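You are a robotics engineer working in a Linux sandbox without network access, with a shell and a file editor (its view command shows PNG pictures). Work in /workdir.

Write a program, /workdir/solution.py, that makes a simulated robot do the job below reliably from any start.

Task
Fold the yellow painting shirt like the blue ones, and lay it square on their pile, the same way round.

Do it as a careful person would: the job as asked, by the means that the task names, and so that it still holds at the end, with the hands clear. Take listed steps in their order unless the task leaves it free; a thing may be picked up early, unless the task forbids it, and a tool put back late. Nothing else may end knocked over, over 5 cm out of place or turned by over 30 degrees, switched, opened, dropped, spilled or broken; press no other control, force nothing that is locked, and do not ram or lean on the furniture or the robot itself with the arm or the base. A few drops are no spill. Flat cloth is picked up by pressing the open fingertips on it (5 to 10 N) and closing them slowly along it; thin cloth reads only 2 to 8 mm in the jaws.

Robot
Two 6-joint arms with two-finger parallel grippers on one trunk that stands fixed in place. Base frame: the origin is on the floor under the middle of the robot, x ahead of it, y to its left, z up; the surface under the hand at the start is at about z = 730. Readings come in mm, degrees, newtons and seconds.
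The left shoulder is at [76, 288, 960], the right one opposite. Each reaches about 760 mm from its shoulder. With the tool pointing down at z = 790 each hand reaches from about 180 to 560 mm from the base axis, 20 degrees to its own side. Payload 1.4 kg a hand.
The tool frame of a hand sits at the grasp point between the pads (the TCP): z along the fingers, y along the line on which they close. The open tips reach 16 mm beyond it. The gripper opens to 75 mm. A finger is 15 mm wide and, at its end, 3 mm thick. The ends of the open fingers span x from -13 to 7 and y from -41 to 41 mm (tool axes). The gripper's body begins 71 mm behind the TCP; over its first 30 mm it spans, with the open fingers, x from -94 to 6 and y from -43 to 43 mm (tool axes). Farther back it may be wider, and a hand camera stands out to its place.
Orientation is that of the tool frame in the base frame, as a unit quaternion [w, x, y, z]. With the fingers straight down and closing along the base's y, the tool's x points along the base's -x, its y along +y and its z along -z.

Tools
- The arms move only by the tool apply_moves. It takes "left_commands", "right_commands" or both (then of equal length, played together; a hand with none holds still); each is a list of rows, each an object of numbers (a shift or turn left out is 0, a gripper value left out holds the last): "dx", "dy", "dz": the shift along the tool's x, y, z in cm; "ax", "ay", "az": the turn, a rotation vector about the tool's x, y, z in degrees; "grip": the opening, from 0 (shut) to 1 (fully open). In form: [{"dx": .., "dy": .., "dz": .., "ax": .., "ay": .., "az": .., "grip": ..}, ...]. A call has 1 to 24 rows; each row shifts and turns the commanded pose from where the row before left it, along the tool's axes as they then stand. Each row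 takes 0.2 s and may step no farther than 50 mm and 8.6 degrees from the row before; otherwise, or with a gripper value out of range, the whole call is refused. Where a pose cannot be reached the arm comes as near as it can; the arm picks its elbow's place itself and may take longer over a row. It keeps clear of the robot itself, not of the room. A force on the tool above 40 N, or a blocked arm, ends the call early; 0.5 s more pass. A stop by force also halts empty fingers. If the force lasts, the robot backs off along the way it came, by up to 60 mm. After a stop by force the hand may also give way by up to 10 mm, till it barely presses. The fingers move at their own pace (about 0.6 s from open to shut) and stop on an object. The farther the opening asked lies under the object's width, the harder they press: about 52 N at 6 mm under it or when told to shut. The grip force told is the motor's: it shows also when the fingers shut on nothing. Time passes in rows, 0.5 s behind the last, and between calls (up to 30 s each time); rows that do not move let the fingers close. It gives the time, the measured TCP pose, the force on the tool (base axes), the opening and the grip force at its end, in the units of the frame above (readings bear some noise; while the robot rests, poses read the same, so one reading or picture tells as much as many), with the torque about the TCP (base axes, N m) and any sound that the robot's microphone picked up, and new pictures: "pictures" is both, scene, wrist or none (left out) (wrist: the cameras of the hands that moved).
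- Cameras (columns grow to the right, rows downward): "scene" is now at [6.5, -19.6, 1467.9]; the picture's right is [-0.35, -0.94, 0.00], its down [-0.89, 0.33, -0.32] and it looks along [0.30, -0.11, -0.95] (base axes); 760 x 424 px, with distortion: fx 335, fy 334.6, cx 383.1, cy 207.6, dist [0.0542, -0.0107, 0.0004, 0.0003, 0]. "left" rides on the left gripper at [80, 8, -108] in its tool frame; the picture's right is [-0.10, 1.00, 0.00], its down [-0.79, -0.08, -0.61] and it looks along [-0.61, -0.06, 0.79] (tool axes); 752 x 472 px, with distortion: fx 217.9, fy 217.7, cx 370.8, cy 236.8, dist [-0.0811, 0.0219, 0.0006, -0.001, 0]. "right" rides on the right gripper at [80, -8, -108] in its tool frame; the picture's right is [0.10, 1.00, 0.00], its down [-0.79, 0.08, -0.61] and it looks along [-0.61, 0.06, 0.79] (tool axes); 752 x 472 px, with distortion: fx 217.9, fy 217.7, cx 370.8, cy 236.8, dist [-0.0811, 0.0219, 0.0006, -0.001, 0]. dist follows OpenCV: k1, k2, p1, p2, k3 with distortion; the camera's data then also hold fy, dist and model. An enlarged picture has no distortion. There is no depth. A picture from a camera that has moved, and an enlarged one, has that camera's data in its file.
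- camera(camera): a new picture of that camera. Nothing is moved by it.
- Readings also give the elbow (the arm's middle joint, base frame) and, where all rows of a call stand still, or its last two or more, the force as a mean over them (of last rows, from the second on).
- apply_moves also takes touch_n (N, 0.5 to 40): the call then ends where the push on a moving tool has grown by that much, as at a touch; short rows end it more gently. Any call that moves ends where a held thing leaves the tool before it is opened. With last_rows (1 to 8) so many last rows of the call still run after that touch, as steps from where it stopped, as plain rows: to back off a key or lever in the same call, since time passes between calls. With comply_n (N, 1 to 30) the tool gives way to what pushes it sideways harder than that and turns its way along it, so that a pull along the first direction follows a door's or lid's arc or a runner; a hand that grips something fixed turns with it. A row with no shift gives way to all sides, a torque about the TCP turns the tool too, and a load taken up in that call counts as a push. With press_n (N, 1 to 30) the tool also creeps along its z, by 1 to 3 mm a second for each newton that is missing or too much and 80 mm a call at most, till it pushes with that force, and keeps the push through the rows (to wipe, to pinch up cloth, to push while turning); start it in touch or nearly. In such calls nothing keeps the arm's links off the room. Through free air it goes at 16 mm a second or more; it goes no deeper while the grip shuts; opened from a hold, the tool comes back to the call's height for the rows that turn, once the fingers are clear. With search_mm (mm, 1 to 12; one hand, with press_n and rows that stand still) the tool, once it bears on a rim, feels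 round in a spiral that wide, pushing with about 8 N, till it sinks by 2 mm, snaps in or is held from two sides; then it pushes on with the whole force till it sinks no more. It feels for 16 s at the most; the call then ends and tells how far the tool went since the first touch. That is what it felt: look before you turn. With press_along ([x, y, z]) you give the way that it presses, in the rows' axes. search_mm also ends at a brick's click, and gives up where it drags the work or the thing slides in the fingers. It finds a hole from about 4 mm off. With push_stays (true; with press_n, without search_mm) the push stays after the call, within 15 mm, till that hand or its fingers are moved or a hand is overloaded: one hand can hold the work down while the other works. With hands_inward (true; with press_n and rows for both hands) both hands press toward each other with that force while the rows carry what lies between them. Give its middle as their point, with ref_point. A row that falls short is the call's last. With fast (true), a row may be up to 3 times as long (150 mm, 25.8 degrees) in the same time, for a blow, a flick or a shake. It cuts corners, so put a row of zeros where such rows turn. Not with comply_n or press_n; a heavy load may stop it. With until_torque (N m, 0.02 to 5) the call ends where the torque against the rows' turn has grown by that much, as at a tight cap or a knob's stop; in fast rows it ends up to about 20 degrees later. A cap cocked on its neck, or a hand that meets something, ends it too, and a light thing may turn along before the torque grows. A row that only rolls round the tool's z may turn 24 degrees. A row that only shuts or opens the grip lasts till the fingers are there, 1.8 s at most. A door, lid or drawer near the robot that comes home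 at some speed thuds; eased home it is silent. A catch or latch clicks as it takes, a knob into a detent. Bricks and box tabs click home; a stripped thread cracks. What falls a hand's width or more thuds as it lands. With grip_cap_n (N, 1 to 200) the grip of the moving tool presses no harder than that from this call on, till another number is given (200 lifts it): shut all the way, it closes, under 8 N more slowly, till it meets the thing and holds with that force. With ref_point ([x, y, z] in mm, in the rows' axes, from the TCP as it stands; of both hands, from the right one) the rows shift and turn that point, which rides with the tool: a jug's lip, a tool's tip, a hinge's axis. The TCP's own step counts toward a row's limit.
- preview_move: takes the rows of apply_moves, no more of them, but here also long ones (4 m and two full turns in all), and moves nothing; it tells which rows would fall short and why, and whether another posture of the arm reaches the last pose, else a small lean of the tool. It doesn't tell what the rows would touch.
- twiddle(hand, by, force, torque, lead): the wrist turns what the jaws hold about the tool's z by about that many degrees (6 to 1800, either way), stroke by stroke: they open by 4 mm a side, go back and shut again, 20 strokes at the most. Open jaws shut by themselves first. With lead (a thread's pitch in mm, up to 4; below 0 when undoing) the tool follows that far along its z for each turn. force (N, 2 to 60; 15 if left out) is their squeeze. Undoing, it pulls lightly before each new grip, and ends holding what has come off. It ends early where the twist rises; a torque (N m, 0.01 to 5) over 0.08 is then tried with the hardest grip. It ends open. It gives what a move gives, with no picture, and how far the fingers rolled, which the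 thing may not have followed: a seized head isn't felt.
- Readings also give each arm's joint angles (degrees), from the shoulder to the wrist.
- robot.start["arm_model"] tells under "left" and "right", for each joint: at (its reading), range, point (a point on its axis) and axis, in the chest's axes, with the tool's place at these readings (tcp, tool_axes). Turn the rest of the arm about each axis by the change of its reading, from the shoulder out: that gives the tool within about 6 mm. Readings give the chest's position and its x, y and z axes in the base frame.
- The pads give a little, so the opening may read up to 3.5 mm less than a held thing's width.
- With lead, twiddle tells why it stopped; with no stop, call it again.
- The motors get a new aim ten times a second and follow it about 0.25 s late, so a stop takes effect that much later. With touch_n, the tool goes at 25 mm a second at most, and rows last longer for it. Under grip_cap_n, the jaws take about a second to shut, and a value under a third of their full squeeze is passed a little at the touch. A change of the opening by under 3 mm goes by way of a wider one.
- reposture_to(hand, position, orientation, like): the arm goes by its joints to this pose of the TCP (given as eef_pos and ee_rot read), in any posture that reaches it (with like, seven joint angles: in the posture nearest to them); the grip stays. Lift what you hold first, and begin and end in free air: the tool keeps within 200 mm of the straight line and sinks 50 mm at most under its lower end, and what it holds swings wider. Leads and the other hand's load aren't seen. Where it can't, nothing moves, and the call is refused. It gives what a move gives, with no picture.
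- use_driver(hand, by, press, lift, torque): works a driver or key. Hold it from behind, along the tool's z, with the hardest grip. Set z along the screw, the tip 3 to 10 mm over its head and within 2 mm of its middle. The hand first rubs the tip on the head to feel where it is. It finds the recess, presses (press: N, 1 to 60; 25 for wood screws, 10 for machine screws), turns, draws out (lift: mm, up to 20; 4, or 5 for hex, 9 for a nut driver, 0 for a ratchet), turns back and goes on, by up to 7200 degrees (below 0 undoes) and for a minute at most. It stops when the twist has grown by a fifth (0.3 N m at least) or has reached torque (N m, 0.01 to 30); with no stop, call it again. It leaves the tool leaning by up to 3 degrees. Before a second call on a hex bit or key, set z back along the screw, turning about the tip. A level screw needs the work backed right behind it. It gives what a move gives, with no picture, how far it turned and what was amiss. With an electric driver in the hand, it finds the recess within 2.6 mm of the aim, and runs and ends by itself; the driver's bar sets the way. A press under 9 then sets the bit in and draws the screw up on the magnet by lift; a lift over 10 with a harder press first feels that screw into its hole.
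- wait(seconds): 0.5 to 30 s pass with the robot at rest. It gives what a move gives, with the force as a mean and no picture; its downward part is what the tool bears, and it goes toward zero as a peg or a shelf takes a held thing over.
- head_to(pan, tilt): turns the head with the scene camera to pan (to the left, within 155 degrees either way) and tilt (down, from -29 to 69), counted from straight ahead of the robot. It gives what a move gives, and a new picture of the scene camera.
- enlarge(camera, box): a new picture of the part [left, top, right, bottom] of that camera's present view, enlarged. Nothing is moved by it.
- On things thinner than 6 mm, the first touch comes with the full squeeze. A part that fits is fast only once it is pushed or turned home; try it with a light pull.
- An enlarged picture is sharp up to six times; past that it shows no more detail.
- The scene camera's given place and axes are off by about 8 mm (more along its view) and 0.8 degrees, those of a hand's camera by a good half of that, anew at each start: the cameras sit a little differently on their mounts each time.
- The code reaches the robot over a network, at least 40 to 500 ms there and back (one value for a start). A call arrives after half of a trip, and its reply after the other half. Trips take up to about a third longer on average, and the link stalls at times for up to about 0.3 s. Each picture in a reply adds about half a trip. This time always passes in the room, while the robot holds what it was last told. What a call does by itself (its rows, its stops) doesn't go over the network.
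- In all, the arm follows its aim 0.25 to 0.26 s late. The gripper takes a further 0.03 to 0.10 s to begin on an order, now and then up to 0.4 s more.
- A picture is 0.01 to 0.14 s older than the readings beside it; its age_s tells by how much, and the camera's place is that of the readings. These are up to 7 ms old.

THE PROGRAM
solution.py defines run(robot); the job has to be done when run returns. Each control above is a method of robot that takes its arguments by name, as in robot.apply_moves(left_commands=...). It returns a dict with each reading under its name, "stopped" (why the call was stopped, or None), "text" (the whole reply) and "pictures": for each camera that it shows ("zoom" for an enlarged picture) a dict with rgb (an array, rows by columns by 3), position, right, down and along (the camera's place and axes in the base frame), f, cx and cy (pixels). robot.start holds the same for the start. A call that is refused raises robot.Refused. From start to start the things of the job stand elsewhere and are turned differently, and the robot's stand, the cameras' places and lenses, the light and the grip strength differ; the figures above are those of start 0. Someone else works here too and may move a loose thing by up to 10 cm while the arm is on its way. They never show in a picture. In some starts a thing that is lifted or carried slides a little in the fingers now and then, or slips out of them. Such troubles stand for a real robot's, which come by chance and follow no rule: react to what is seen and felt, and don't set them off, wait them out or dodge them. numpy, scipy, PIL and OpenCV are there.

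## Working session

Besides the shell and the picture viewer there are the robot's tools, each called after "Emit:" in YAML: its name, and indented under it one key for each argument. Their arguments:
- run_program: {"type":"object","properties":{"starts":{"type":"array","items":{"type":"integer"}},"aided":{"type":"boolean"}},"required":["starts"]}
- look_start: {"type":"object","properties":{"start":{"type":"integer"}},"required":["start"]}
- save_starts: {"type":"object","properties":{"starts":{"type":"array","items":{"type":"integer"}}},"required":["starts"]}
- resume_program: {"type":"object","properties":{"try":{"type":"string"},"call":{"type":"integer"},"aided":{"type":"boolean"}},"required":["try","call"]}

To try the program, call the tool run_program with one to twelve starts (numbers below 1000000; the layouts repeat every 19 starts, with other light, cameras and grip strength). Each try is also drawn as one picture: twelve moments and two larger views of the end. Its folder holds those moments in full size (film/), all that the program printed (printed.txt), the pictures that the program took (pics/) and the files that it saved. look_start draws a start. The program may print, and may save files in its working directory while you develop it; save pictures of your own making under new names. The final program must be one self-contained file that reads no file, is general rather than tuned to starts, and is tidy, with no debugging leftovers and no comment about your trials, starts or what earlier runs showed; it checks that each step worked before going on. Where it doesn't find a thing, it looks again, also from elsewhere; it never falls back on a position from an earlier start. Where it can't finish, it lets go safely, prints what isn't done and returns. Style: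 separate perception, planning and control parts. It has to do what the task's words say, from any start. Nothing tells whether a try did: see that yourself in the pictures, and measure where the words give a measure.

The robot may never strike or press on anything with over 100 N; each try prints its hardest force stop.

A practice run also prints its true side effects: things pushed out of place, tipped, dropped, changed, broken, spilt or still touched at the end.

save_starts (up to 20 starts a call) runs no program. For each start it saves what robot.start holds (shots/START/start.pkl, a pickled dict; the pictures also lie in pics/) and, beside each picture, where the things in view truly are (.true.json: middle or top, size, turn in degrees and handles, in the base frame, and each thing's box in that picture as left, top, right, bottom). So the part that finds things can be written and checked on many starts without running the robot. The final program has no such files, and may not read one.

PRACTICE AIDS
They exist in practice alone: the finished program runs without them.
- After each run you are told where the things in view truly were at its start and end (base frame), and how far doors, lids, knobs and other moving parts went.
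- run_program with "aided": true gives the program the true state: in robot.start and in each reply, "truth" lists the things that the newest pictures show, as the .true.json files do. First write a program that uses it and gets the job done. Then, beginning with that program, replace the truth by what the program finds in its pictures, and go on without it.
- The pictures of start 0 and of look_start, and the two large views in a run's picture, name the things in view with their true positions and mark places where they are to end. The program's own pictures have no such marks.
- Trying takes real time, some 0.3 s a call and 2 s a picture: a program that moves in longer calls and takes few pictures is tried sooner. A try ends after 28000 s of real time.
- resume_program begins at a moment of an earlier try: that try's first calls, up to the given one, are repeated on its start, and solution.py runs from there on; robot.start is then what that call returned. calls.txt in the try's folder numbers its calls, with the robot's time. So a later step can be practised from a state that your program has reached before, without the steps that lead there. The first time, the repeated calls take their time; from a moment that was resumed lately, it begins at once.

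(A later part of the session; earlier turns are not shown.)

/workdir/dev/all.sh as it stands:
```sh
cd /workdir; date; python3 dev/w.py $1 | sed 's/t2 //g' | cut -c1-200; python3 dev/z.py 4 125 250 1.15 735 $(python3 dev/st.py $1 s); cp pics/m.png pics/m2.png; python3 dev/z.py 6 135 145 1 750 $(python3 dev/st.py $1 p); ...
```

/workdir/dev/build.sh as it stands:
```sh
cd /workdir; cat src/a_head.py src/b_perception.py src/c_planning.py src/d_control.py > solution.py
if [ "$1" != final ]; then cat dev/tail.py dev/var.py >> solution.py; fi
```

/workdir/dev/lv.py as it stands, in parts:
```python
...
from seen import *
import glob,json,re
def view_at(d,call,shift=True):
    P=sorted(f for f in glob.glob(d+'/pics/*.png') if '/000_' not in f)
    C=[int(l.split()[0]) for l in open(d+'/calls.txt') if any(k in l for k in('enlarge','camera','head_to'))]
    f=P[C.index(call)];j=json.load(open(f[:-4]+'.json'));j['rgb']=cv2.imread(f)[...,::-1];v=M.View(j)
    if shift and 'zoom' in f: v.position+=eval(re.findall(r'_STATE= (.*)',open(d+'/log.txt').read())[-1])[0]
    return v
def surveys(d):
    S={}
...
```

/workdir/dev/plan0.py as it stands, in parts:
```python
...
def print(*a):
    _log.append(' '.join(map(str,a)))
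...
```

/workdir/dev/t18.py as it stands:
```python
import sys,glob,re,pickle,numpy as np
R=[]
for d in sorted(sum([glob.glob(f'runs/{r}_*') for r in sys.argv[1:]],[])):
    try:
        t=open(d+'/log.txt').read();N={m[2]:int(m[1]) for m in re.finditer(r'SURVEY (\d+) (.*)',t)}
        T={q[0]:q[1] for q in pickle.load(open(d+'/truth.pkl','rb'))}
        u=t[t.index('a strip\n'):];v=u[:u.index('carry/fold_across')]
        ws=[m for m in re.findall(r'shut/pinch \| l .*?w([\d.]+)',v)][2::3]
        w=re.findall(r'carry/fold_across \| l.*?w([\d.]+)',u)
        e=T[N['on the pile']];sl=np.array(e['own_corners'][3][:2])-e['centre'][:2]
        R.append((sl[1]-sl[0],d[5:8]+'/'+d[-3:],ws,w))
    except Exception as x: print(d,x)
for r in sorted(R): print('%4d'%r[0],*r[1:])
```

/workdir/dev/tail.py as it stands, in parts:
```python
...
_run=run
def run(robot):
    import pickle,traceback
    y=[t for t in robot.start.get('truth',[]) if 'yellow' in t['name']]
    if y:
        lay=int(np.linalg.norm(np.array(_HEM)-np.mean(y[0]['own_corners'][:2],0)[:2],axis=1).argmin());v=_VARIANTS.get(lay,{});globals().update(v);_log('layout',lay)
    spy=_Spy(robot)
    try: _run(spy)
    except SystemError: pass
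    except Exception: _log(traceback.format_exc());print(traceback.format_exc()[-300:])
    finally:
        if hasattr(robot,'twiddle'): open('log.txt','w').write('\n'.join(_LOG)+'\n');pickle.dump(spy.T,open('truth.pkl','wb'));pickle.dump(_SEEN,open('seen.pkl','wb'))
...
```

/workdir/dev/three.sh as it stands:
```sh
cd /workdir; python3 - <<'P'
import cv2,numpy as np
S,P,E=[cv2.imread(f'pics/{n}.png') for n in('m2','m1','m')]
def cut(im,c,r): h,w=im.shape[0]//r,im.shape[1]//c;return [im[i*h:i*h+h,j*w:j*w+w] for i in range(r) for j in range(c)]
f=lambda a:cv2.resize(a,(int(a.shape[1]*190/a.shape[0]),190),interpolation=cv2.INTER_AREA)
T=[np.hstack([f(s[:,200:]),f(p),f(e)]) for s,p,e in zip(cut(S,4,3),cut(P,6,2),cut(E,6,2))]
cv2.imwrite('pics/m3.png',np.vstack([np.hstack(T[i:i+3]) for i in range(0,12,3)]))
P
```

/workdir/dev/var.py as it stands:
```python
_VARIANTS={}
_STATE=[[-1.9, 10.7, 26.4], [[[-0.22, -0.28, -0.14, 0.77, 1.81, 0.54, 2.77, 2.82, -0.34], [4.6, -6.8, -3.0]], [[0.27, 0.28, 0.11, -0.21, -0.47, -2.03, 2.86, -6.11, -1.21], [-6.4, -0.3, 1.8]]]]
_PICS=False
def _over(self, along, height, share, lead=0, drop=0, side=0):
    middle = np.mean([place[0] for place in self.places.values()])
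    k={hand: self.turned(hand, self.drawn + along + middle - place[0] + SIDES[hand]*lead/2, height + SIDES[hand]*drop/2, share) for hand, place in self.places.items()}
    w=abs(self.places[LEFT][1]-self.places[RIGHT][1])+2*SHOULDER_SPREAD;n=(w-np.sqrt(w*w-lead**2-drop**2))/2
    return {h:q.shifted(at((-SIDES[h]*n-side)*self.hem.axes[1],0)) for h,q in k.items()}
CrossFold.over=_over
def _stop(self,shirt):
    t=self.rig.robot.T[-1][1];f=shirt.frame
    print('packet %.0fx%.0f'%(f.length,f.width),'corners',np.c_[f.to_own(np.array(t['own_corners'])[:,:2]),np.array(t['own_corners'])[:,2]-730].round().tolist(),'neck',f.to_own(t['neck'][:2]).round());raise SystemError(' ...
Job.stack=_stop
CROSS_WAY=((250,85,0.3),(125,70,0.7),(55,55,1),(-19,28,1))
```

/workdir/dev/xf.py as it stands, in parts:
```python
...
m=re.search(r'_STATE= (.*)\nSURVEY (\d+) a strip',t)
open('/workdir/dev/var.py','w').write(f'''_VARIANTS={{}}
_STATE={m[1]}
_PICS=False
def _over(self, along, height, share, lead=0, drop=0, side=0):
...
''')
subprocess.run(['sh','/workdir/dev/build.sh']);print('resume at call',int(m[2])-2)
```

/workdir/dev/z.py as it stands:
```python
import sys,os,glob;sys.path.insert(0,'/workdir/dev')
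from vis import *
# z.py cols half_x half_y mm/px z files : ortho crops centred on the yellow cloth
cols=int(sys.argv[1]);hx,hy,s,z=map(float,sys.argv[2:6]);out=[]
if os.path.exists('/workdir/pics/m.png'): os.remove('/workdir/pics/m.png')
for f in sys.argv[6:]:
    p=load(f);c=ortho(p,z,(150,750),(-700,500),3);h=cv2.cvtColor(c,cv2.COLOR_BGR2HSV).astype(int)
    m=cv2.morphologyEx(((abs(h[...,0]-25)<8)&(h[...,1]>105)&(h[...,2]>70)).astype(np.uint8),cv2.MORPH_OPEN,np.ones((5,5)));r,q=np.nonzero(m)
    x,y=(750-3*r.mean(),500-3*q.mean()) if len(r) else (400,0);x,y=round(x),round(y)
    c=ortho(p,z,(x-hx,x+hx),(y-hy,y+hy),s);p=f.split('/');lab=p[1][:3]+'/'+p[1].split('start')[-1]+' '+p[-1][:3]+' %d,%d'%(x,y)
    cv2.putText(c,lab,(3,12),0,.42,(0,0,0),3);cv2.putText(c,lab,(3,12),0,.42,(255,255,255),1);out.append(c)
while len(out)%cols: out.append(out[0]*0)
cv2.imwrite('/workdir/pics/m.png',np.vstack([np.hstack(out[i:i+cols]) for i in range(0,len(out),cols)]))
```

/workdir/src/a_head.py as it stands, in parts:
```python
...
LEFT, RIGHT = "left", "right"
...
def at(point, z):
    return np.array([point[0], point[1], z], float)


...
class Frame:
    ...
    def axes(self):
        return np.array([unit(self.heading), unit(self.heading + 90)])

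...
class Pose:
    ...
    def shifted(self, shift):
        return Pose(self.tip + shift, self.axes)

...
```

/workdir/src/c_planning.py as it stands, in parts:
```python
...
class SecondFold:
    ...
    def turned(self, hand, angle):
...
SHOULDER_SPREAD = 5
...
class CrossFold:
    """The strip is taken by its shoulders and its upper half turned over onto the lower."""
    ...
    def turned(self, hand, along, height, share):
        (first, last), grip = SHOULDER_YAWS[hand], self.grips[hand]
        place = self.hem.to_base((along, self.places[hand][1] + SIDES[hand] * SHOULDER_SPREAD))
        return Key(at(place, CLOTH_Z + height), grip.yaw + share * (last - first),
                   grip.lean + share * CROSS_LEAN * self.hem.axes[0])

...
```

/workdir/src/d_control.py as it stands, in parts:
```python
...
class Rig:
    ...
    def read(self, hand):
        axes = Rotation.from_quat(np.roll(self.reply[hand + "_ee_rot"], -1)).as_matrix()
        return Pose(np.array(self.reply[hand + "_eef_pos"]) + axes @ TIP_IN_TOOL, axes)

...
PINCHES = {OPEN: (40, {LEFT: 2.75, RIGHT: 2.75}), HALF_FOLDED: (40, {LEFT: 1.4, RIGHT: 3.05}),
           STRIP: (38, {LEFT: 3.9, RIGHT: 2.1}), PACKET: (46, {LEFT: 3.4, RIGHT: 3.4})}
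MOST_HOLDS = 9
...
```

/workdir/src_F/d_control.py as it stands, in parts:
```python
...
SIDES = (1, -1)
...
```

Emit:
resume_program:
  try: "040_start131"
  call: 50
  aided: true

```text
start 131: the program ran to its end; ended at 157 s after 27 calls; force stops 0; side effects: none; picture: runs/041_start131/film.png
truly, at the start (base frame, mm): yellow painting shirt middle [460.0, 155.0, 732.0], its own corners (two of the hem, then the upper outer ends) [[240.0, 336.0, 732.0], [219.0, 4.0, 732.0], [559.0, -104.0, 733.0], [591.0, 400.0, 733.0]], the middle of its top edge [663.0, 143.0, 732.0], 100% lying open; folded painting shirt middle [358.0, -333.0, 761.0], turned -89.0 degrees; folded painting shirt middle [356.0, -330.0, 740.0], turned -91.0 degrees
truly, at the end (base frame, mm): yellow painting shirt middle [514.0, 58.0, 742.0], its own corners (two of the hem, then the upper outer ends) [[502.0, 137.0, 738.0], [537.0, 139.0, 738.0], [467.0, 110.0, 744.0], [559.0, 82.0, 739.0]], the middle of its top edge [513.0, 172.0, 732.0], 27% lying open; folded painting shirt middle [358.0, -333.0, 761.0], turned -89.0 degrees; folded painting shirt middle [356.0, -330.0, 740.0], turned -91.0 degrees
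truly, parts that move: door lever turns from 0 (shut) to 40 (open) degrees: -0 at the start, -0 to -0 on the way, -0 at the end
packet 217x183 corners [[74.0, 22.0, 8.0], [80.0, -12.0, 8.0], [43.0, 54.0, 14.0], [25.0, -40.0, 9.0]] neck [110.  15.]
```

```bash
cd /workdir && python3 - <<'E'
s=open('dev/xf.py').read()
a=s.index("r,s=sys");b=s.index("open('/workdir/dev/var.py'")
s=s[:a]+'''import glob
S={};C=[]
for d in sorted(sum([glob.glob(f'/workdir/runs/{r}_start*') for r in sys.argv[1].split()],[])):
    m=re.search(r'_STATE= (.*)\\nSURVEY (\\d+) a strip',open(d+'/log.txt').read());c=int(m[2])-2
    S[float(open(d+'/calls.txt').read().split('\\n')[c-1].split()[1])]=eval(m[1]);C.append(d[14:]+':%d'%c)
'''+s[b:]
s=s.replace("_STATE={m[1]}\n","""_S={S}
_r2=run
def run(robot):
    global _STATE
    k=sorted(_S,key=lambda t:abs(t-robot.start['t']));_STATE=_S[k[0]];print('t',robot.start['t'],k[:2]);_r2(robot)
""").replace("print('resume at call',int(m[2])-2)","print(*C,sorted(S))")
open('dev/xf.py','w').write(s)
E
python3 dev/xf.py 040 'CROSS_WAY=((250,85,0.3),(125,70,0.7),(55,55,1),(-19,28,1))'
```

```text
040_start124:44 040_start125:50 040_start131:50 040_start138:45 040_start406:58 040_start496:45 040_start499:44 040_start501:51 040_start502:50 040_start504:44 040_start506:44 040_start512:44 [87.5, 88.2, 90.7, 91.1, 94.1, 99.1, 103.1, 103.3, 107.0, 108.2, 109.7, 114.0]
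```

Emit:
resume_program:
  try: "040_start502"
  call: 50
  aided: true

```text
start 502: the program ran to its end; ended at 160 s after 33 calls; force stops 0; side effects: none; picture: runs/042_start502/film.png
truly, at the start (base frame, mm): yellow painting shirt middle [461.0, 57.0, 732.0], its own corners (two of the hem, then the upper outer ends) [[225.0, 217.0, 732.0], [235.0, -116.0, 732.0], [583.0, -192.0, 733.0], [568.0, 313.0, 733.0]], the middle of its top edge [664.0, 63.0, 732.0], 100% lying open; folded painting shirt middle [358.0, -383.0, 761.0], turned -89.0 degrees; folded painting shirt middle [356.0, -380.0, 740.0], turned -91.0 degrees
truly, at the end (base frame, mm): yellow painting shirt middle [479.0, 54.0, 744.0], its own corners (two of the hem, then the upper outer ends) [[468.0, 143.0, 743.0], [504.0, 143.0, 739.0], [433.0, 98.0, 752.0], [475.0, 38.0, 735.0]], the middle of its top edge [474.0, 160.0, 745.0], 25% lying open; folded painting shirt middle [358.0, -383.0, 761.0], turned -89.0 degrees; folded painting shirt middle [356.0, -380.0, 740.0], turned -91.0 degrees
truly, parts that move: door lever turns from 0 (shut) to 40 (open) degrees: -0 at the start, -0 to -0 on the way, -0 at the end
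t 103.1 [103.1, 103.3]
packet 206x181 corners [[89.0, 24.0, 13.0], [94.0, -12.0, 9.0], [40.0, 53.0, 22.0], [-14.0, 4.0, 5.0]] neck [107.  20.]
```

Emit:
resume_program:
  try: "040_start406"
  call: 58
  aided: true

```text
start 406: the program ran to its end; ended at 162 s after 27 calls; force stops 0; side effects: none; picture: runs/043_start406/film.png
truly, at the start (base frame, mm): yellow painting shirt middle [420.0, 84.0, 732.0], its own corners (two of the hem, then the upper outer ends) [[179.0, 237.0, 732.0], [199.0, -96.0, 732.0], [549.0, -161.0, 733.0], [520.0, 343.0, 733.0]], the middle of its top edge [623.0, 96.0, 732.0], 100% lying open; folded painting shirt middle [358.0, -383.0, 761.0], turned -89.0 degrees; folded painting shirt middle [356.0, -380.0, 740.0], turned -91.0 degrees
truly, at the end (base frame, mm): yellow painting shirt middle [461.0, 75.0, 744.0], its own corners (two of the hem, then the upper outer ends) [[476.0, 159.0, 741.0], [503.0, 146.0, 738.0], [412.0, 139.0, 744.0], [515.0, 61.0, 739.0]], the middle of its top edge [453.0, 140.0, 777.0], 23% lying open; folded painting shirt middle [358.0, -383.0, 761.0], turned -89.0 degrees; folded painting shirt middle [356.0, -380.0, 740.0], turned -91.0 degrees
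truly, parts that move: door lever turns from 0 (shut) to 40 (open) degrees: -0 at the start, -0 to -0 on the way, -0 at the end
t 114.0 [114.0, 109.7]
packet 200x164 corners [[84.0, 25.0, 11.0], [79.0, -5.0, 8.0], [49.0, 82.0, 14.0], [-0.0, -38.0, 9.0]] neck [60. 42.]
```

Emit:
resume_program:
  try: "040_start501"
  call: 51
  aided: true

```text
start 501: the program ran to its end; ended at 142 s after 27 calls; force stops 0; side effects: none; picture: runs/044_start501/film.png
truly, at the start (base frame, mm): yellow painting shirt middle [420.0, 84.0, 732.0], its own corners (two of the hem, then the upper outer ends) [[179.0, 237.0, 732.0], [199.0, -96.0, 732.0], [549.0, -161.0, 733.0], [520.0, 343.0, 733.0]], the middle of its top edge [623.0, 96.0, 732.0], 100% lying open; folded painting shirt middle [358.0, -383.0, 761.0], turned -89.0 degrees; folded painting shirt middle [356.0, -380.0, 740.0], turned -91.0 degrees
truly, at the end (base frame, mm): yellow painting shirt middle [458.0, 77.0, 744.0], its own corners (two of the hem, then the upper outer ends) [[458.0, 167.0, 744.0], [495.0, 161.0, 737.0], [398.0, 119.0, 744.0], [499.0, 74.0, 739.0]], the middle of its top edge [463.0, 138.0, 769.0], 23% lying open; folded painting shirt middle [358.0, -383.0, 761.0], turned -89.0 degrees; folded painting shirt middle [356.0, -380.0, 740.0], turned -91.0 degrees
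truly, parts that move: door lever turns from 0 (shut) to 40 (open) degrees: -0 at the start, -0 to -0 on the way, -0 at the end
t 94.1 [94.1, 91.1]
packet 193x169 corners [[93.0, 30.0, 14.0], [92.0, -8.0, 7.0], [36.0, 82.0, 14.0], [7.0, -25.0, 9.0]] neck [65. 20.]
```

```bash
cd /workdir && cat > dev/t19.py <<'E'
import sys,glob,subprocess,cv2,numpy as np
rows=[]
for a in sys.argv[1:]:
    d=glob.glob(f'runs/{a}_*')[0]+'/pics/';P=sorted(glob.glob(d+'*.png'));Z=[p for p in P if 'zoom' in p]
    pk=Z[-1];L=[p for p in P if 'left' in p][-1]
    subprocess.run(['python3','dev/z.py','1','125','135','0.8','750',pk]);C=cv2.imread('pics/m.png')
    B=cv2.resize(cv2.imread(L),(498,C.shape[0]),interpolation=cv2.INTER_AREA)
    rows.append(np.hstack([B,C]))
while len(rows)%2: rows.append(rows[0]*0)
cv2.imwrite('pics/m.png',np.vstack([np.hstack(rows[i:i+2]) for i in range(0,len(rows),2)]))
E
python3 dev/t19.py 041 042 043 044; for r in 041 042 043 044; do grep -E "fold_across|side_edges" runs/${r}_*/log.txt | cut -c1-150; done; ls runs/043_*/film
```

```text
19 140s carry/fold_across | l [420.   7. 810.] F[-4.  1.  0.] w3.1 | r [531. -15. 825.] F[5. 4. 1.] w3.0
     side_edges [0.8 3. ]
     side_edges [-61.3 149. ]
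     side_edges [-82.9  89.5]
     side_edges [-86.3  91.3]
21 143s carry/fold_across | l [450. 148. 774.] F[-2. -0.  2.] w3.1 | r [557. 119. 776.] F[-12. -10.   3.] w3.0
22 144s settle/fold_across | l [446. 147. 774.] F[3. 1. 2.] w3.1 | r [559. 121. 773.] F[-5. -3.  1.] w3.0
23 146s let_go/fold_across | l [428. 190. 762.] F[ 0. -2. -2.] w28.1 | r [586. 168. 778.] F[-7. -5.  3.] w27.9
24 149s let_go/fold_across | l [406. 220. 847.] F[-1. -1. -1.] w28.1 | r [582. 163. 870.] F[ 0.  0. -2.] w27.9
25 143s carry/fold_across | l [422.   7. 808.] F[ 2. -3. -2.] w3.8 | r [526. -15. 820.] F[ 0. -0.  2.] w3.2
     side_edges [19.3 25.4]
     side_edges [-96.8 108.5]
     side_edges [-83.8  90.3]
     side_edges [-82.5  83. ]
27 146s carry/fold_across | l [419. 135. 768.] F[-0. -0.  1.] w3.8 | r [515. 110. 771.] F[-10. -10.   2.] w3.2
28 147s settle/fold_across | l [417. 134. 765.] F[ 2. -0.  0.] w3.8 | r [518. 113. 770.] F[-11. -10.   2.] w3.2
29 149s let_go/fold_across | l [402. 176. 757.] F[ 0. -1. -2.] w27.8 | r [541. 158. 771.] F[-5. -5.  1.] w28.4
30 151s let_go/fold_across | l [379. 208. 840.] F[-1. -2. -5.] w27.8 | r [540. 158. 866.] F[-1. -2. -2.] w28.4
19 145s carry/fold_across | l [402.   4. 811.] F[ 2. -2.  1.] w3.2 | r [498. -29. 808.] F[-6. -5.  0.] w2.8
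     side_edges [-13.5 -11.7]
     side_edges [-86.7 133.3]
     side_edges [-80.   87.1]
     side_edges [-62.6  78.7]
21 148s carry/fold_across | l [410. 165. 768.] F[-1. -1.  1.] w3.2 | r [508. 120. 750.] F[ 8.  8. -2.] w2.8
22 149s settle/fold_across | l [410. 164. 766.] F[ 2.  0. -2.] w3.2 | r [509. 124. 745.] F[-4. -4.  2.] w2.8
23 151s let_go/fold_across | l [408. 209. 762.] F[-3. -2.  0.] w28.4 | r [527. 172. 737.] F[-7. -6.  2.] w27.8
24 154s let_go/fold_across | l [387. 241. 845.] F[-4. -4. -0.] w28.4 | r [529. 174. 828.] F[-1.  0. -0.] w27.8
19 126s carry/fold_across | l [411.  -4. 810.] F[ 2. -2. -1.] w4.6 | r [522. -30. 802.] F[-6. -5. -0.] w3.0
     side_edges [ -3.6 136.4]
     side_edges [-100.   121.9]
     side_edges [-82.3  89.8]
     side_edges [-71.3  80.2]
21 129s carry/fold_across | l [401. 150. 768.] F[-3. -2.  4.] w4.6 | r [512. 112. 748.] F[-10. -11.   3.] w3.0
22 129s settle/fold_across | l [402. 149. 768.] F[ 1. -0.  2.] w4.6 | r [514. 115. 745.] F[-10. -12.   3.] w3.0
23 132s let_go/fold_across | l [390. 196. 759.] F[-1. -0. -2.] w27.5 | r [532. 166. 744.] F[10.  8. -3.] w28.0
24 134s let_go/fold_across | l [372. 229. 844.] F[ 0. -2. -2.] w27.5 | r [532. 165. 832.] F[-3. -2. -1.] w28.0
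00_0s.png
01_14s.png
02_31s.png
03_48s.png
04_65s.png
05_80s.png
06_91s.png
07_107s.png
08_115s.png
09_131s.png
10_148s.png
11_162s.png
```

View /workdir/pics/m.png

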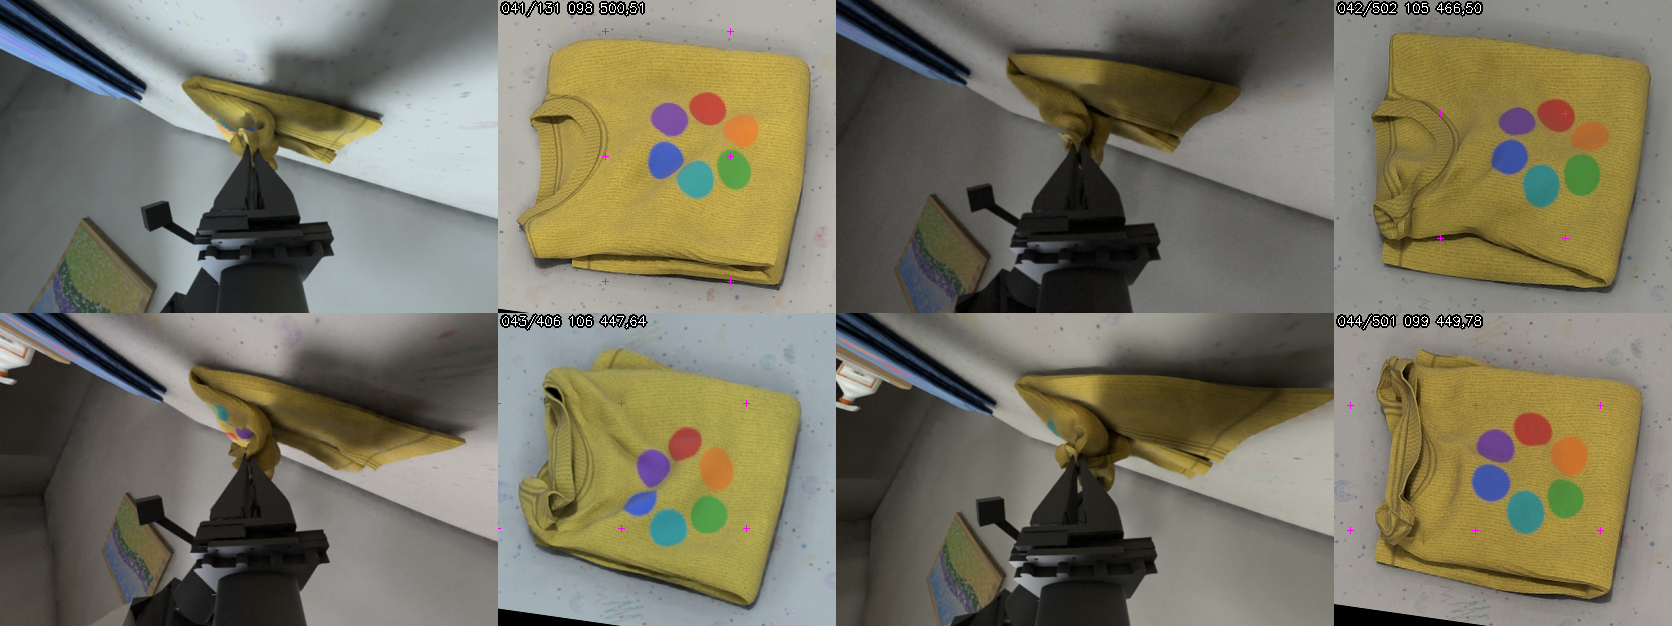

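```bash
cd /workdir && for s in 406 501; do sed -n '/a strip$/,/SURVEY.*folded$/p' runs/040_start$s/log.txt | grep -E "fold_across|side_edges|miss" | cut -c1-150; done; grep -h miss runs/04[34]_*/log.txt;  for d in runs/040_* runs/039_*; do sed -n '/a strip$/,/SURVEY.*folded$/p' $d/log.txt | grep -E "side_edges" | tr -d '\n' | sed 's/ *side_edges//g'; echo; done
cat > dev/t20.py <<'E'
import sys,glob,re,cv2,numpy as np
out=[]
for a in sys.argv[1:]:
    r,s=a.split('/');d=f'runs/{r}_start{s}/pics/';P=sorted(glob.glob(d+'*.png'));Z=[p for p in P if 'zoom' in p]
    st,pk=Z[8],Z[10];L=[p for p in P if 'left' in p and st<p<pk];R=[p for p in P if 'right' in p and st<p<pk]
    im=np.hstack([cv2.imread(p)[20:300,200:580] for p in (L[1],L[-1],R[-1])]);cv2.putText(im,a,(3,14),0,.5,(0,0,255),2);out.append(im)
cv2.imwrite('pics/m.png',np.vstack(out))
E
python3 dev/t20.py 040/501 040/406 040/131
```

```text
     miss [ 4.  -4.6 10.6] [-1.7 -0.7 -0.5] elbow 83.4 83.3
     miss [ 2.7 -1.8 10.8] elbow 84.5
75 144s carry/fold_across | l [402.   8. 861.] F[ 2. -2.  1.] w5.4 | r [504. -27. 862.] F[-0. -1.  1.] w3.0
     side_edges [0.4 1.3]
     side_edges [-80.7 112.2]
     side_edges [-80.  87.]
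     side_edges [-62.6  78.6]
77 146s carry/fold_across | l [415. 149. 767.] F[-4. -0.  3.] w5.4 | r [514. 106. 751.] F[ 7.  8. -2.] w3.0
78 147s settle/fold_across | l [415. 149. 766.] F[-1. -1.  2.] w5.4 | r [514. 108. 745.] F[-5. -6.  1.] w3.0
81 150s let_go/fold_across | l [413. 195. 762.] F[-1. -0.  1.] w28.4 | r [532. 154. 738.] F[-4. -5.  2.] w28.0
82 152s let_go/fold_across | l [392. 229. 841.] F[ 1. -2. -3.] w28.4 | r [535. 159. 836.] F[ 8.  8. -1.] w28.0
     miss [ 5.3 -4.3 11.6] [0.7 0.5 1.9] elbow 79.4 83.0
     miss [ 2.8 -1.6 11. ] elbow 80.0
68 125s carry/fold_across | l [410.   0. 862.] F[ 7. -4. -2.] w4.2 | r [526. -26. 849.] F[ 4.  2. -0.] w3.2
     side_edges [-4.9 -2. ]
     side_edges [-81.9 117.8]
     side_edges [-82.2  89.6]
     side_edges [-72.   79.9]
70 128s carry/fold_across | l [420. 148. 767.] F[-6. -2.  3.] w2.9 | r [535. 112. 745.] F[-1.  1.  2.] w3.2
73 130s let_go/fold_across | l [412. 193. 762.] F[-0. -1. -1.] w27.8 | r [552. 164. 741.] F[-6. -5.  3.] w28.2
74 132s let_go/fold_across | l [394. 227. 846.] F[ 1. -2. -2.] w27.8 | r [552. 164. 829.] F[ 8.  7. -3.] w28.2
     miss [ 3.4 -4.  11.1] [-2.4  0.4 -0.2] elbow 83.5 83.5
     miss [ 3.1 -2.5 11. ] elbow 83.2
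     miss [ 4.5 -3.6 11.5] [-1.9  0.2  1.9] elbow 79.4 83.3
     miss [ 3.2 -2.4 11.2] elbow 79.3
 [5.4 5.8] [-87.2 108.5] [-84.3  88.9] [-89.8  89.1]
 [  2.5 148.2] [-89.3  85.6] [-77.6  88.7] [-81.6  82.4]
 [13.4 13.8] [-64.  125.8] [-83.   89.5] [-86.   91.3]
 [6.8 7.3] [-80.8 107.7] [-79.5  90.3] [-85.8  88.2]
 [0.4 1.3] [-80.7 112.2] [-80.  87.] [-62.6  78.6]
 [2.7 3.4] [-84.1  95.1] [-82.2  86.8] [-87.3  86.1]
 [0.2 5.5] [-106.5   84.5] [-78.  91.] [-87.9  90.8]
 [-4.9 -2. ] [-81.9 117.8] [-82.2  89.6] [-72.   79.9]
 [23.8 24.4] [-79.8 112.4] [-83.3  90.1] [-82.3  82.9]
 [3.  7.6] [-103.   89.] [-65.6  88.1] [-91.   90.9]
 [2. 2.] [-92.8  98.8] [-78.1  93.3] [-86.5  86.6]
 [5.7 6.2] [-85.   98.2] [-82.   90.8] [-86.5  88.3]
 [3.8 5.1] [-59.9 127.2] [-76.9  87. ] [-78.8  80.8]
 [8.4 9.3] [-86.1  87.4] [-76.6  90. ] [-87.3  86.3]
 [11.7 13.7] [-54.6 132.4] [-74.   89.8] [-82.7  85.5]
 [-7.9 -7.4] [-65.2 154.3] [-79.3  86. ] [-80.5  84. ]
 [1.3 1.8] [-77.5 104.9] [-77.6  89. ] [-87.9  87.5]
 [3.6 7.3] [-102.5   97.4] [-73.4  92.4] [-87.8  89. ]
 [7.6 9.5] [-46.9 148.1] [-56.1  85.5] [-89.6  89.6]
 [-2.5 -1.1] [-94.   99.6] [-79.5  90.2] [-89.1  89.5]
 [3.9 6.7] [-90.1  98.8] [-80.5  89.5] [-86.9  87. ]
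 [  1.8 132.7] [-79.5 118.3] [-79.6  93.3] [-79.8  83.8]
 [-0.6 -0.2] [-68.8 127.6] [-80.   87.4] [-86.9  90. ]
 [-4.3 -2.6] [-80.5 110.5] [-77.3  90. ] [-83.9  87.7]
```

View /workdir/pics/m.png

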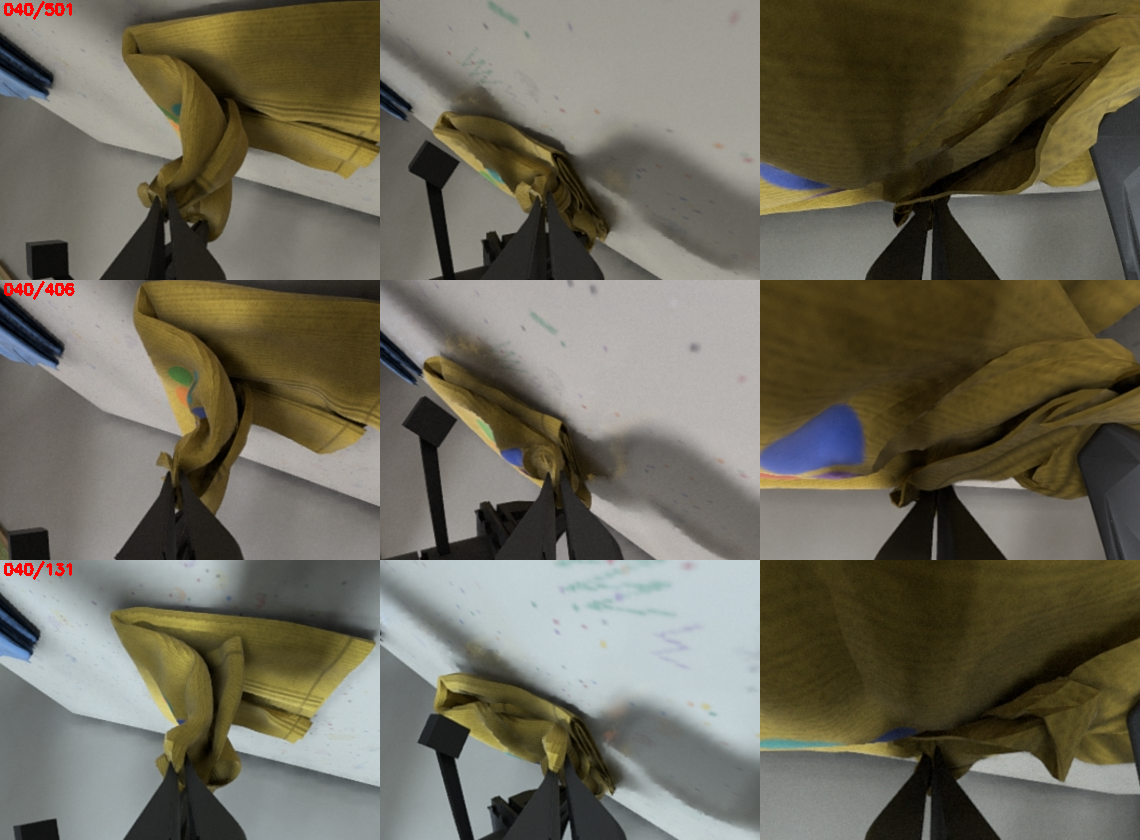

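```bash
cd /workdir && sed -i 's/STRIP: (38, {LEFT: 3.9,/STRIP: (38, {LEFT: 3.0,/' src/d_control.py && cat > dev/var.py <<'E'
_VARIANTS={}
def _over(self, along, height, share, lead=0, drop=0):
    middle = np.mean([place[0] for place in self.places.values()])
    k={hand: self.turned(hand, self.drawn + along + middle - place[0] + SIDES[hand]*lead/2, height + SIDES[hand]*drop/2, share) for hand, place in self.places.items()}
    w=abs(self.places[LEFT][1]-self.places[RIGHT][1])+2*SHOULDER_SPREAD;n=(w-np.sqrt(w*w-lead**2-drop**2))/2
    return {h:q.shifted(at((-SIDES[h]*n)*self.hem.axes[1],0)) for h,q in k.items()}
CrossFold.over=_over
CROSS_WAY=((240,98,0.3,0,-32),(120,90,0.7,0,-40),(55,76,1,0,-20),(-18,32,1))
E
sh dev/build.sh; H=14 sh dev/dryall.sh "7" "8" | tail -12
```

```text
== 7 t60 cpu21 A608 [16, 8] [13 -8][5 0] | T (436 -22 [ 33 -13])(574 46 [17 17]) [  7 -63][ 13 -11] [  7 -63][ 4 -9]
== 8 t60 cpu20 A615 [16, 16] [13 -8][5 0] | T (436 -22 [ 33 -13])(574 46 [17 17]) [  7 -63][ 13 -11] [  7 -63][ 4 -9]
```

Emit:
run_program:
  starts: [496,499,501,502,504,506,512,406,125,138,124,131]
  aided: true

```text
start 496: the program ran to its end; ended at 167 s after 89 calls; force stops 0; side effects: none; picture: runs/045_start496/film.png
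truly, at the start (base frame, mm): yellow painting shirt middle [470.0, -23.0, 732.0], its own corners (two of the hem, then the upper outer ends) [[263.0, 173.0, 732.0], [218.0, -156.0, 732.0], [549.0, -289.0, 733.0], [618.0, 211.0, 733.0]], the middle of its top edge [671.0, -51.0, 732.0], 100% lying open; folded painting shirt middle [358.0, -483.0, 761.0], turned -89.0 degrees; folded painting shirt middle [356.0, -480.0, 740.0], turned -91.0 degrees
truly, at the end (base frame, mm): yellow painting shirt middle [343.0, -482.0, 783.0], its own corners (two of the hem, then the upper outer ends) [[414.0, -462.0, 780.0], [406.0, -522.0, 781.0], [392.0, -422.0, 788.0], [392.0, -508.0, 777.0]], the middle of its top edge [464.0, -475.0, 773.0], 28% lying open; folded painting shirt middle [358.0, -483.0, 761.0], turned -89.0 degrees; folded painting shirt middle [356.0, -480.0, 740.0], turned -91.0 degrees
truly, parts that move: door lever turns from 0 (shut) to 40 (open) degrees: -0 at the start, -0 to -0 on the way, -0 at the end
Done: the shirt lies folded on the pile.

start 499: the program ran to its end; ended at 205 s after 95 calls; force stops 0; side effects: none; picture: runs/045_start499/film.png
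truly, at the start (base frame, mm): yellow painting shirt middle [488.0, 107.0, 732.0], its own corners (two of the hem, then the upper outer ends) [[242.0, 251.0, 732.0], [274.0, -80.0, 732.0], [626.0, -133.0, 733.0], [578.0, 369.0, 733.0]], the middle of its top edge [690.0, 127.0, 732.0], 100% lying open; folded painting shirt middle [408.0, -383.0, 761.0], turned -89.0 degrees; folded painting shirt middle [406.0, -380.0, 740.0], turned -91.0 degrees
truly, at the end (base frame, mm): yellow painting shirt middle [392.0, -377.0, 783.0], its own corners (two of the hem, then the upper outer ends) [[466.0, -335.0, 779.0], [474.0, -379.0, 783.0], [437.0, -328.0, 788.0], [440.0, -402.0, 780.0]], the middle of its top edge [509.0, -376.0, 773.0], 28% lying open; folded painting shirt middle [408.0, -383.0, 761.0], turned -89.0 degrees; folded painting shirt middle [406.0, -380.0, 740.0], turned -91.0 degrees
truly, parts that move: door lever turns from 0 (shut) to 40 (open) degrees: -0 at the start, -0 to -0 on the way, -0 at the end
Done: the shirt lies folded on the pile.

start 501: the program ran to its end; ended at 179 s after 108 calls; force stops 0; side effects: none; picture: runs/045_start501/film.png
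truly, at the start (base frame, mm): yellow painting shirt middle [420.0, 84.0, 732.0], its own corners (two of the hem, then the upper outer ends) [[179.0, 237.0, 732.0], [199.0, -96.0, 732.0], [549.0, -161.0, 733.0], [520.0, 343.0, 733.0]], the middle of its top edge [623.0, 96.0, 732.0], 100% lying open; folded painting shirt middle [358.0, -383.0, 761.0], turned -89.0 degrees; folded painting shirt middle [356.0, -380.0, 740.0], turned -91.0 degrees
truly, at the end (base frame, mm): yellow painting shirt middle [343.0, -387.0, 784.0], its own corners (two of the hem, then the upper outer ends) [[410.0, -332.0, 784.0], [414.0, -409.0, 786.0], [401.0, -342.0, 794.0], [370.0, -398.0, 777.0]], the middle of its top edge [462.0, -381.0, 774.0], 28% lying open; folded painting shirt middle [358.0, -383.0, 761.0], turned -89.0 degrees; folded painting shirt middle [356.0, -380.0, 740.0], turned -91.0 degrees
truly, parts that move: door lever turns from 0 (shut) to 40 (open) degrees: -0 at the start, -0 to -0 on the way, -0 at the end
Done: the shirt lies folded on the pile.

start 502: the program ran to its end; ended at 180 s after 95 calls; force stops 0; side effects: none; picture: runs/045_start502/film.png
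truly, at the start (base frame, mm): yellow painting shirt middle [461.0, 57.0, 732.0], its own corners (two of the hem, then the upper outer ends) [[225.0, 217.0, 732.0], [235.0, -116.0, 732.0], [583.0, -192.0, 733.0], [568.0, 313.0, 733.0]], the middle of its top edge [664.0, 63.0, 732.0], 100% lying open; folded painting shirt middle [358.0, -383.0, 761.0], turned -89.0 degrees; folded painting shirt middle [356.0, -380.0, 740.0], turned -91.0 degrees
truly, at the end (base frame, mm): yellow painting shirt middle [349.0, -388.0, 784.0], its own corners (two of the hem, then the upper outer ends) [[429.0, -363.0, 781.0], [429.0, -403.0, 787.0], [398.0, -332.0, 787.0], [367.0, -424.0, 780.0]], the middle of its top edge [464.0, -369.0, 775.0], 26% lying open; folded painting shirt middle [356.0, -385.0, 761.0], turned -90.0 degrees; folded painting shirt middle [356.0, -380.0, 740.0], turned -92.0 degrees
truly, parts that move: door lever turns from 0 (shut) to 40 (open) degrees: -0 at the start, -0 to -0 on the way, -0 at the end
Done: the shirt lies folded on the pile.

start 504: the program ran to its end; ended at 159 s after 89 calls; force stops 0; side effects: none; picture: runs/045_start504/film.png
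truly, at the start (base frame, mm): yellow painting shirt middle [447.0, 97.0, 732.0], its own corners (two of the hem, then the upper outer ends) [[247.0, 300.0, 732.0], [191.0, -29.0, 732.0], [518.0, -171.0, 733.0], [602.0, 327.0, 733.0]], the middle of its top edge [647.0, 63.0, 732.0], 100% lying open; folded painting shirt middle [358.0, -333.0, 761.0], turned -89.0 degrees; folded painting shirt middle [356.0, -330.0, 740.0], turned -91.0 degrees
truly, at the end (base frame, mm): yellow painting shirt middle [340.0, -324.0, 784.0], its own corners (two of the hem, then the upper outer ends) [[404.0, -312.0, 781.0], [390.0, -358.0, 782.0], [397.0, -274.0, 792.0], [375.0, -320.0, 780.0]], the middle of its top edge [460.0, -308.0, 773.0], 28% lying open; folded painting shirt middle [358.0, -333.0, 761.0], turned -89.0 degrees; folded painting shirt middle [356.0, -330.0, 740.0], turned -91.0 degrees
truly, parts that move: door lever turns from 0 (shut) to 40 (open) degrees: -0 at the start, -0 to -0 on the way, -0 at the end
Done: the shirt lies folded on the pile.

start 506: the program ran to its end; ended at 161 s after 89 calls; force stops 0; side effects: none; picture: runs/045_start506/film.png
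truly, at the start (base frame, mm): yellow painting shirt middle [443.0, -54.0, 732.0], its own corners (two of the hem, then the upper outer ends) [[187.0, 71.0, 732.0], [243.0, -257.0, 732.0], [599.0, -283.0, 733.0], [513.0, 214.0, 733.0]], the middle of its top edge [643.0, -20.0, 732.0], 100% lying open; folded painting shirt middle [358.0, -483.0, 761.0], turned -89.0 degrees; folded painting shirt middle [356.0, -480.0, 740.0], turned -91.0 degrees
truly, at the end (base frame, mm): yellow painting shirt middle [345.0, -480.0, 785.0], its own corners (two of the hem, then the upper outer ends) [[413.0, -467.0, 779.0], [419.0, -499.0, 778.0], [407.0, -438.0, 783.0], [318.0, -456.0, 787.0]], the middle of its top edge [469.0, -484.0, 773.0], 28% lying open; door lever middle [39.0, 501.0, 1021.0], turned to -0.0 degrees (shut 0.0, open 40.0); folded painting shirt middle [358.0, -483.0, 761.0], turned -89.0 degrees; folded painting shirt middle [356.0, -480.0, 740.0], turned -91.0 degrees
truly, parts that move: door lever turns from 0 (shut) to 40 (open) degrees: -0 at the start, -0 to -0 on the way, -0 at the end
Done: the shirt lies folded on the pile.

start 512: the program ran to its end; ended at 168 s after 94 calls; force stops 0; side effects: none; picture: runs/045_start512/film.png
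truly, at the start (base frame, mm): yellow painting shirt middle [480.0, 33.0, 732.0], its own corners (two of the hem, then the upper outer ends) [[263.0, 219.0, 732.0], [235.0, -113.0, 732.0], [573.0, -228.0, 733.0], [616.0, 275.0, 733.0]], the middle of its top edge [682.0, 16.0, 732.0], 100% lying open; folded painting shirt middle [358.0, -433.0, 761.0], turned -89.0 degrees; folded painting shirt middle [356.0, -430.0, 740.0], turned -91.0 degrees
truly, at the end (base frame, mm): yellow painting shirt middle [343.0, -429.0, 785.0], its own corners (two of the hem, then the upper outer ends) [[431.0, -415.0, 781.0], [428.0, -462.0, 786.0], [388.0, -384.0, 797.0], [346.0, -393.0, 781.0]], the middle of its top edge [451.0, -435.0, 776.0], 26% lying open; folded painting shirt middle [358.0, -433.0, 761.0], turned -89.0 degrees; folded painting shirt middle [356.0, -430.0, 740.0], turned -91.0 degrees
truly, parts that move: door lever turns from 0 (shut) to 40 (open) degrees: -0 at the start, -0 to -0 on the way, -0 at the end
Done: the shirt lies folded on the pile.

start 406: the program ran to its end; ended at 180 s after 96 calls; force stops 0; side effects: none; picture: runs/045_start406/film.png
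truly, at the start (base frame, mm): yellow painting shirt middle [420.0, 84.0, 732.0], its own corners (two of the hem, then the upper outer ends) [[179.0, 237.0, 732.0], [199.0, -96.0, 732.0], [549.0, -161.0, 733.0], [520.0, 343.0, 733.0]], the middle of its top edge [623.0, 96.0, 732.0], 100% lying open; folded painting shirt middle [358.0, -383.0, 761.0], turned -89.0 degrees; folded painting shirt middle [356.0, -380.0, 740.0], turned -91.0 degrees
truly, at the end (base frame, mm): yellow painting shirt middle [337.0, -383.0, 785.0], its own corners (two of the hem, then the upper outer ends) [[416.0, -351.0, 781.0], [418.0, -387.0, 782.0], [383.0, -334.0, 798.0], [323.0, -351.0, 783.0]], the middle of its top edge [456.0, -370.0, 773.0], 27% lying open; folded painting shirt middle [358.0, -383.0, 761.0], turned -89.0 degrees; folded painting shirt middle [356.0, -380.0, 740.0], turned -91.0 degrees
truly, parts that move: door lever turns from 0 (shut) to 40 (open) degrees: -0 at the start, -0 to -0 on the way, -0 at the end
Done: the shirt lies folded on the pile.

start 125: the program ran to its end; ended at 180 s after 95 calls; force stops 0; side effects: none; picture: runs/045_start125/film.png
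truly, at the start (base frame, mm): yellow painting shirt middle [443.0, 35.0, 732.0], its own corners (two of the hem, then the upper outer ends) [[226.0, 220.0, 732.0], [199.0, -112.0, 732.0], [537.0, -225.0, 733.0], [578.0, 278.0, 733.0]], the middle of its top edge [645.0, 19.0, 732.0], 100% lying open; folded painting shirt middle [358.0, -383.0, 761.0], turned -89.0 degrees; folded painting shirt middle [356.0, -380.0, 740.0], turned -91.0 degrees
truly, at the end (base frame, mm): yellow painting shirt middle [345.0, -385.0, 783.0], its own corners (two of the hem, then the upper outer ends) [[408.0, -365.0, 780.0], [422.0, -396.0, 784.0], [386.0, -324.0, 787.0], [408.0, -417.0, 781.0]], the middle of its top edge [463.0, -391.0, 773.0], 28% lying open; folded painting shirt middle [356.0, -385.0, 761.0], turned -90.0 degrees; folded painting shirt middle [356.0, -380.0, 740.0], turned -92.0 degrees
truly, parts that move: door lever turns from 0 (shut) to 40 (open) degrees: -0 at the start, -0 to -0 on the way, -0 at the end
Done: the shirt lies folded on the pile.

start 138: the program ran to its end; ended at 202 s after 101 calls; force stops 0; side effects: none; picture: runs/045_start138/film.png
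truly, at the start (base frame, mm): yellow painting shirt middle [488.0, 107.0, 732.0], its own corners (two of the hem, then the upper outer ends) [[242.0, 251.0, 732.0], [274.0, -80.0, 732.0], [626.0, -133.0, 733.0], [578.0, 369.0, 733.0]], the middle of its top edge [690.0, 127.0, 732.0], 100% lying open; folded painting shirt middle [408.0, -383.0, 761.0], turned -89.0 degrees; folded painting shirt middle [406.0, -380.0, 740.0], turned -91.0 degrees; door lever middle [89.0, 601.0, 1021.0], turned to -0.0 degrees (shut 0.0, open 40.0)
truly, at the end (base frame, mm): yellow painting shirt middle [399.0, -381.0, 785.0], its own corners (two of the hem, then the upper outer ends) [[496.0, -299.0, 780.0], [500.0, -371.0, 788.0], [431.0, -315.0, 803.0], [411.0, -438.0, 787.0]], the middle of its top edge [492.0, -359.0, 785.0], 23% lying open; folded painting shirt middle [407.0, -384.0, 761.0], turned -90.0 degrees; folded painting shirt middle [406.0, -380.0, 740.0], turned -91.0 degrees
truly, parts that move: door lever turns from 0 (shut) to 40 (open) degrees: -0 at the start, -0 to -0 on the way, -0 at the end
Not done: the shirt is on the pile, but a part sticks out by 20 mm

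start 124: the program ran to its end; ended at 199 s after 94 calls; force stops 0; side effects: none; picture: runs/045_start124/film.png
truly, at the start (base frame, mm): yellow painting shirt middle [447.0, 97.0, 732.0], its own corners (two of the hem, then the upper outer ends) [[247.0, 300.0, 732.0], [191.0, -29.0, 732.0], [518.0, -171.0, 733.0], [602.0, 326.0, 733.0]], the middle of its top edge [647.0, 63.0, 732.0], 100% lying open; folded painting shirt middle [358.0, -333.0, 761.0], turned -89.0 degrees; folded painting shirt middle [356.0, -330.0, 740.0], turned -91.0 degrees
truly, at the end (base frame, mm): yellow painting shirt middle [344.0, -339.0, 783.0], its own corners (two of the hem, then the upper outer ends) [[417.0, -327.0, 780.0], [423.0, -364.0, 784.0], [399.0, -294.0, 786.0], [376.0, -367.0, 780.0]], the middle of its top edge [463.0, -341.0, 773.0], 28% lying open; folded painting shirt middle [358.0, -333.0, 761.0], turned -89.0 degrees; folded painting shirt middle [356.0, -330.0, 740.0], turned -91.0 degrees
truly, parts that move: door lever turns from 0 (shut) to 40 (open) degrees: -0 at the start, -0 to -0 on the way, -0 at the end
Done: the shirt lies folded on the pile.

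start 131: the program ran to its end; ended at 194 s after 101 calls; force stops 0; side effects: none; picture: runs/045_start131/film.png
truly, at the start (base frame, mm): yellow painting shirt middle [460.0, 155.0, 732.0], its own corners (two of the hem, then the upper outer ends) [[240.0, 336.0, 732.0], [219.0, 4.0, 732.0], [559.0, -104.0, 733.0], [591.0, 400.0, 733.0]], the middle of its top edge [663.0, 143.0, 732.0], 100% lying open; folded painting shirt middle [358.0, -333.0, 761.0], turned -89.0 degrees; folded painting shirt middle [356.0, -330.0, 740.0], turned -91.0 degrees
truly, at the end (base frame, mm): yellow painting shirt middle [342.0, -336.0, 783.0], its own corners (two of the hem, then the upper outer ends) [[418.0, -314.0, 780.0], [427.0, -347.0, 788.0], [380.0, -288.0, 786.0], [369.0, -348.0, 778.0]], the middle of its top edge [452.0, -330.0, 773.0], 27% lying open; folded painting shirt middle [358.0, -333.0, 761.0], turned -89.0 degrees; folded painting shirt middle [356.0, -330.0, 740.0], turned -91.0 degrees
truly, parts that move: door lever turns from 0 (shut) to 40 (open) degrees: -0 at the start, -0 to -0 on the way, -0 at the end
Done: the shirt lies folded on the pile.
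```

```bash
cd /workdir && python3 dev/t18.py 045; grep TROUBLE runs/045*/log.txt; sh dev/all.sh 045 >/dev/null; sh dev/three.sh; python3 dev/judge.py 045; for d in runs/045_*; do echo -n "${d:14} "; sed -n '/a strip$/,/SURVEY.*folded$/p' $d/log.txt | grep -E "side_edges" | tr -d '\n' | sed 's/ *side_edges//g'; echo; done
```

```text
 -95 045/125 ['1.9', '3.0'] ['3.0', '3.0']
 -75 045/496 ['3.4'] ['3.3', '3.3']
 -73 045/499 ['1.8', '3.9'] ['3.7', '3.7']
 -69 045/138 ['3.0'] ['2.7', '2.7']
 -60 045/124 ['2.0', '3.0'] ['3.0', '3.0']
 -54 045/502 ['3.2'] ['3.2', '3.2']
 -39 045/131 ['2.0', '4.2'] ['3.9', '3.9']
 -38 045/501 ['1.8', '0.0', '1.9', '4.8'] ['4.6', '4.6']
 -31 045/504 ['3.1'] ['3.1', '3.1']
  33 045/512 ['2.9', '4.7'] ['4.7', '4.7']
  46 045/406 ['1.8', '5.2'] ['5.0', '5.0']
  51 045/506 ['4.0'] ['4.0', '3.6']
t124 pile 213x187 shirt 212x179 full [227. 186.] turn -2 worst corner 20 out 3 collar 11
t125 pile 213x187 shirt 213x179 full [229. 188.] turn +2 worst corner 14 out 5 collar 11
t131 pile 213x188 shirt 202x188 full [217. 197.] turn -1 worst corner 9 out 4 collar 11
t138 pile 214x189 shirt 197x166 full [218. 189.] turn +3 worst corner 22 out 19 collar 16
t406 pile 214x189 shirt 212x187 full [227. 195.] turn +6 worst corner 15 out 4 collar 11
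t496 pile 215x190 shirt 219x180 full [240. 189.] turn +4 worst corner 16 out 6 collar 13
t499 pile 211x185 shirt 206x192 full [226. 201.] turn +3 worst corner 11 out 5 collar 16
t501 pile 215x190 shirt 216x189 full [236. 197.] turn +1 worst corner 10 out 4 collar 15
t502 pile 214x189 shirt 210x182 full [233. 188.] turn +1 worst corner 14 out 3 collar 18
t504 pile 212x187 shirt 217x177 full [239. 185.] turn +5 worst corner 17 out 9 collar 11
t506 pile 213x188 shirt 217x189 full [234. 203.] turn +1 worst corner 10 out 9 collar 11
t512 pile 213x188 shirt 202x189 full [224. 197.] turn +3 worst corner 12 out 5 collar 17
124  [-5.6 -3. ] [-82.3 109. ] [-77.4  89.7] [-90.4  90.8]
125  [3.  5.3] [-73.  116.7] [-77.7  88. ] [-87.5  87.5]
131  [ 6.3 10.3] [-86.9 108.2] [-79.8  90.8] [-89.4  94.2]
138  [-19.  -15.4] [-63.2 138.1] [-60.  75.] [-71.2  76.3]
406  [7.8 8.2] [-99.9  91.5] [-82.5  91.6] [-85.3  86.5]
496  [0.5 0.8] [-88.9 103.3] [-69.4  85.7] [-89.4  87.2]
499  [6.3 6.6] [-90.1 104.2] [-82.3  90.5] [-87.9  89.9]
501  [ 9.6 11.8] [-103.4   96.1] [-69.3  89. ] [-85.3  88.6]
502  [10.4 12.6] [-61.5 138.8] [-82.5  88.8] [-83.2  84.5]
504  [-1.3  0.7] [-80.  119.5] [-52.1  84.2] [-87.6  85.9]
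506  [4.3 4.6] [-82.5 110.9] [-81.5  90.8] [-90.3  91.1]
512  [5.7 6.3] [-108.6   88.5] [-85.2  90.6] [-86.4  87.8]
```

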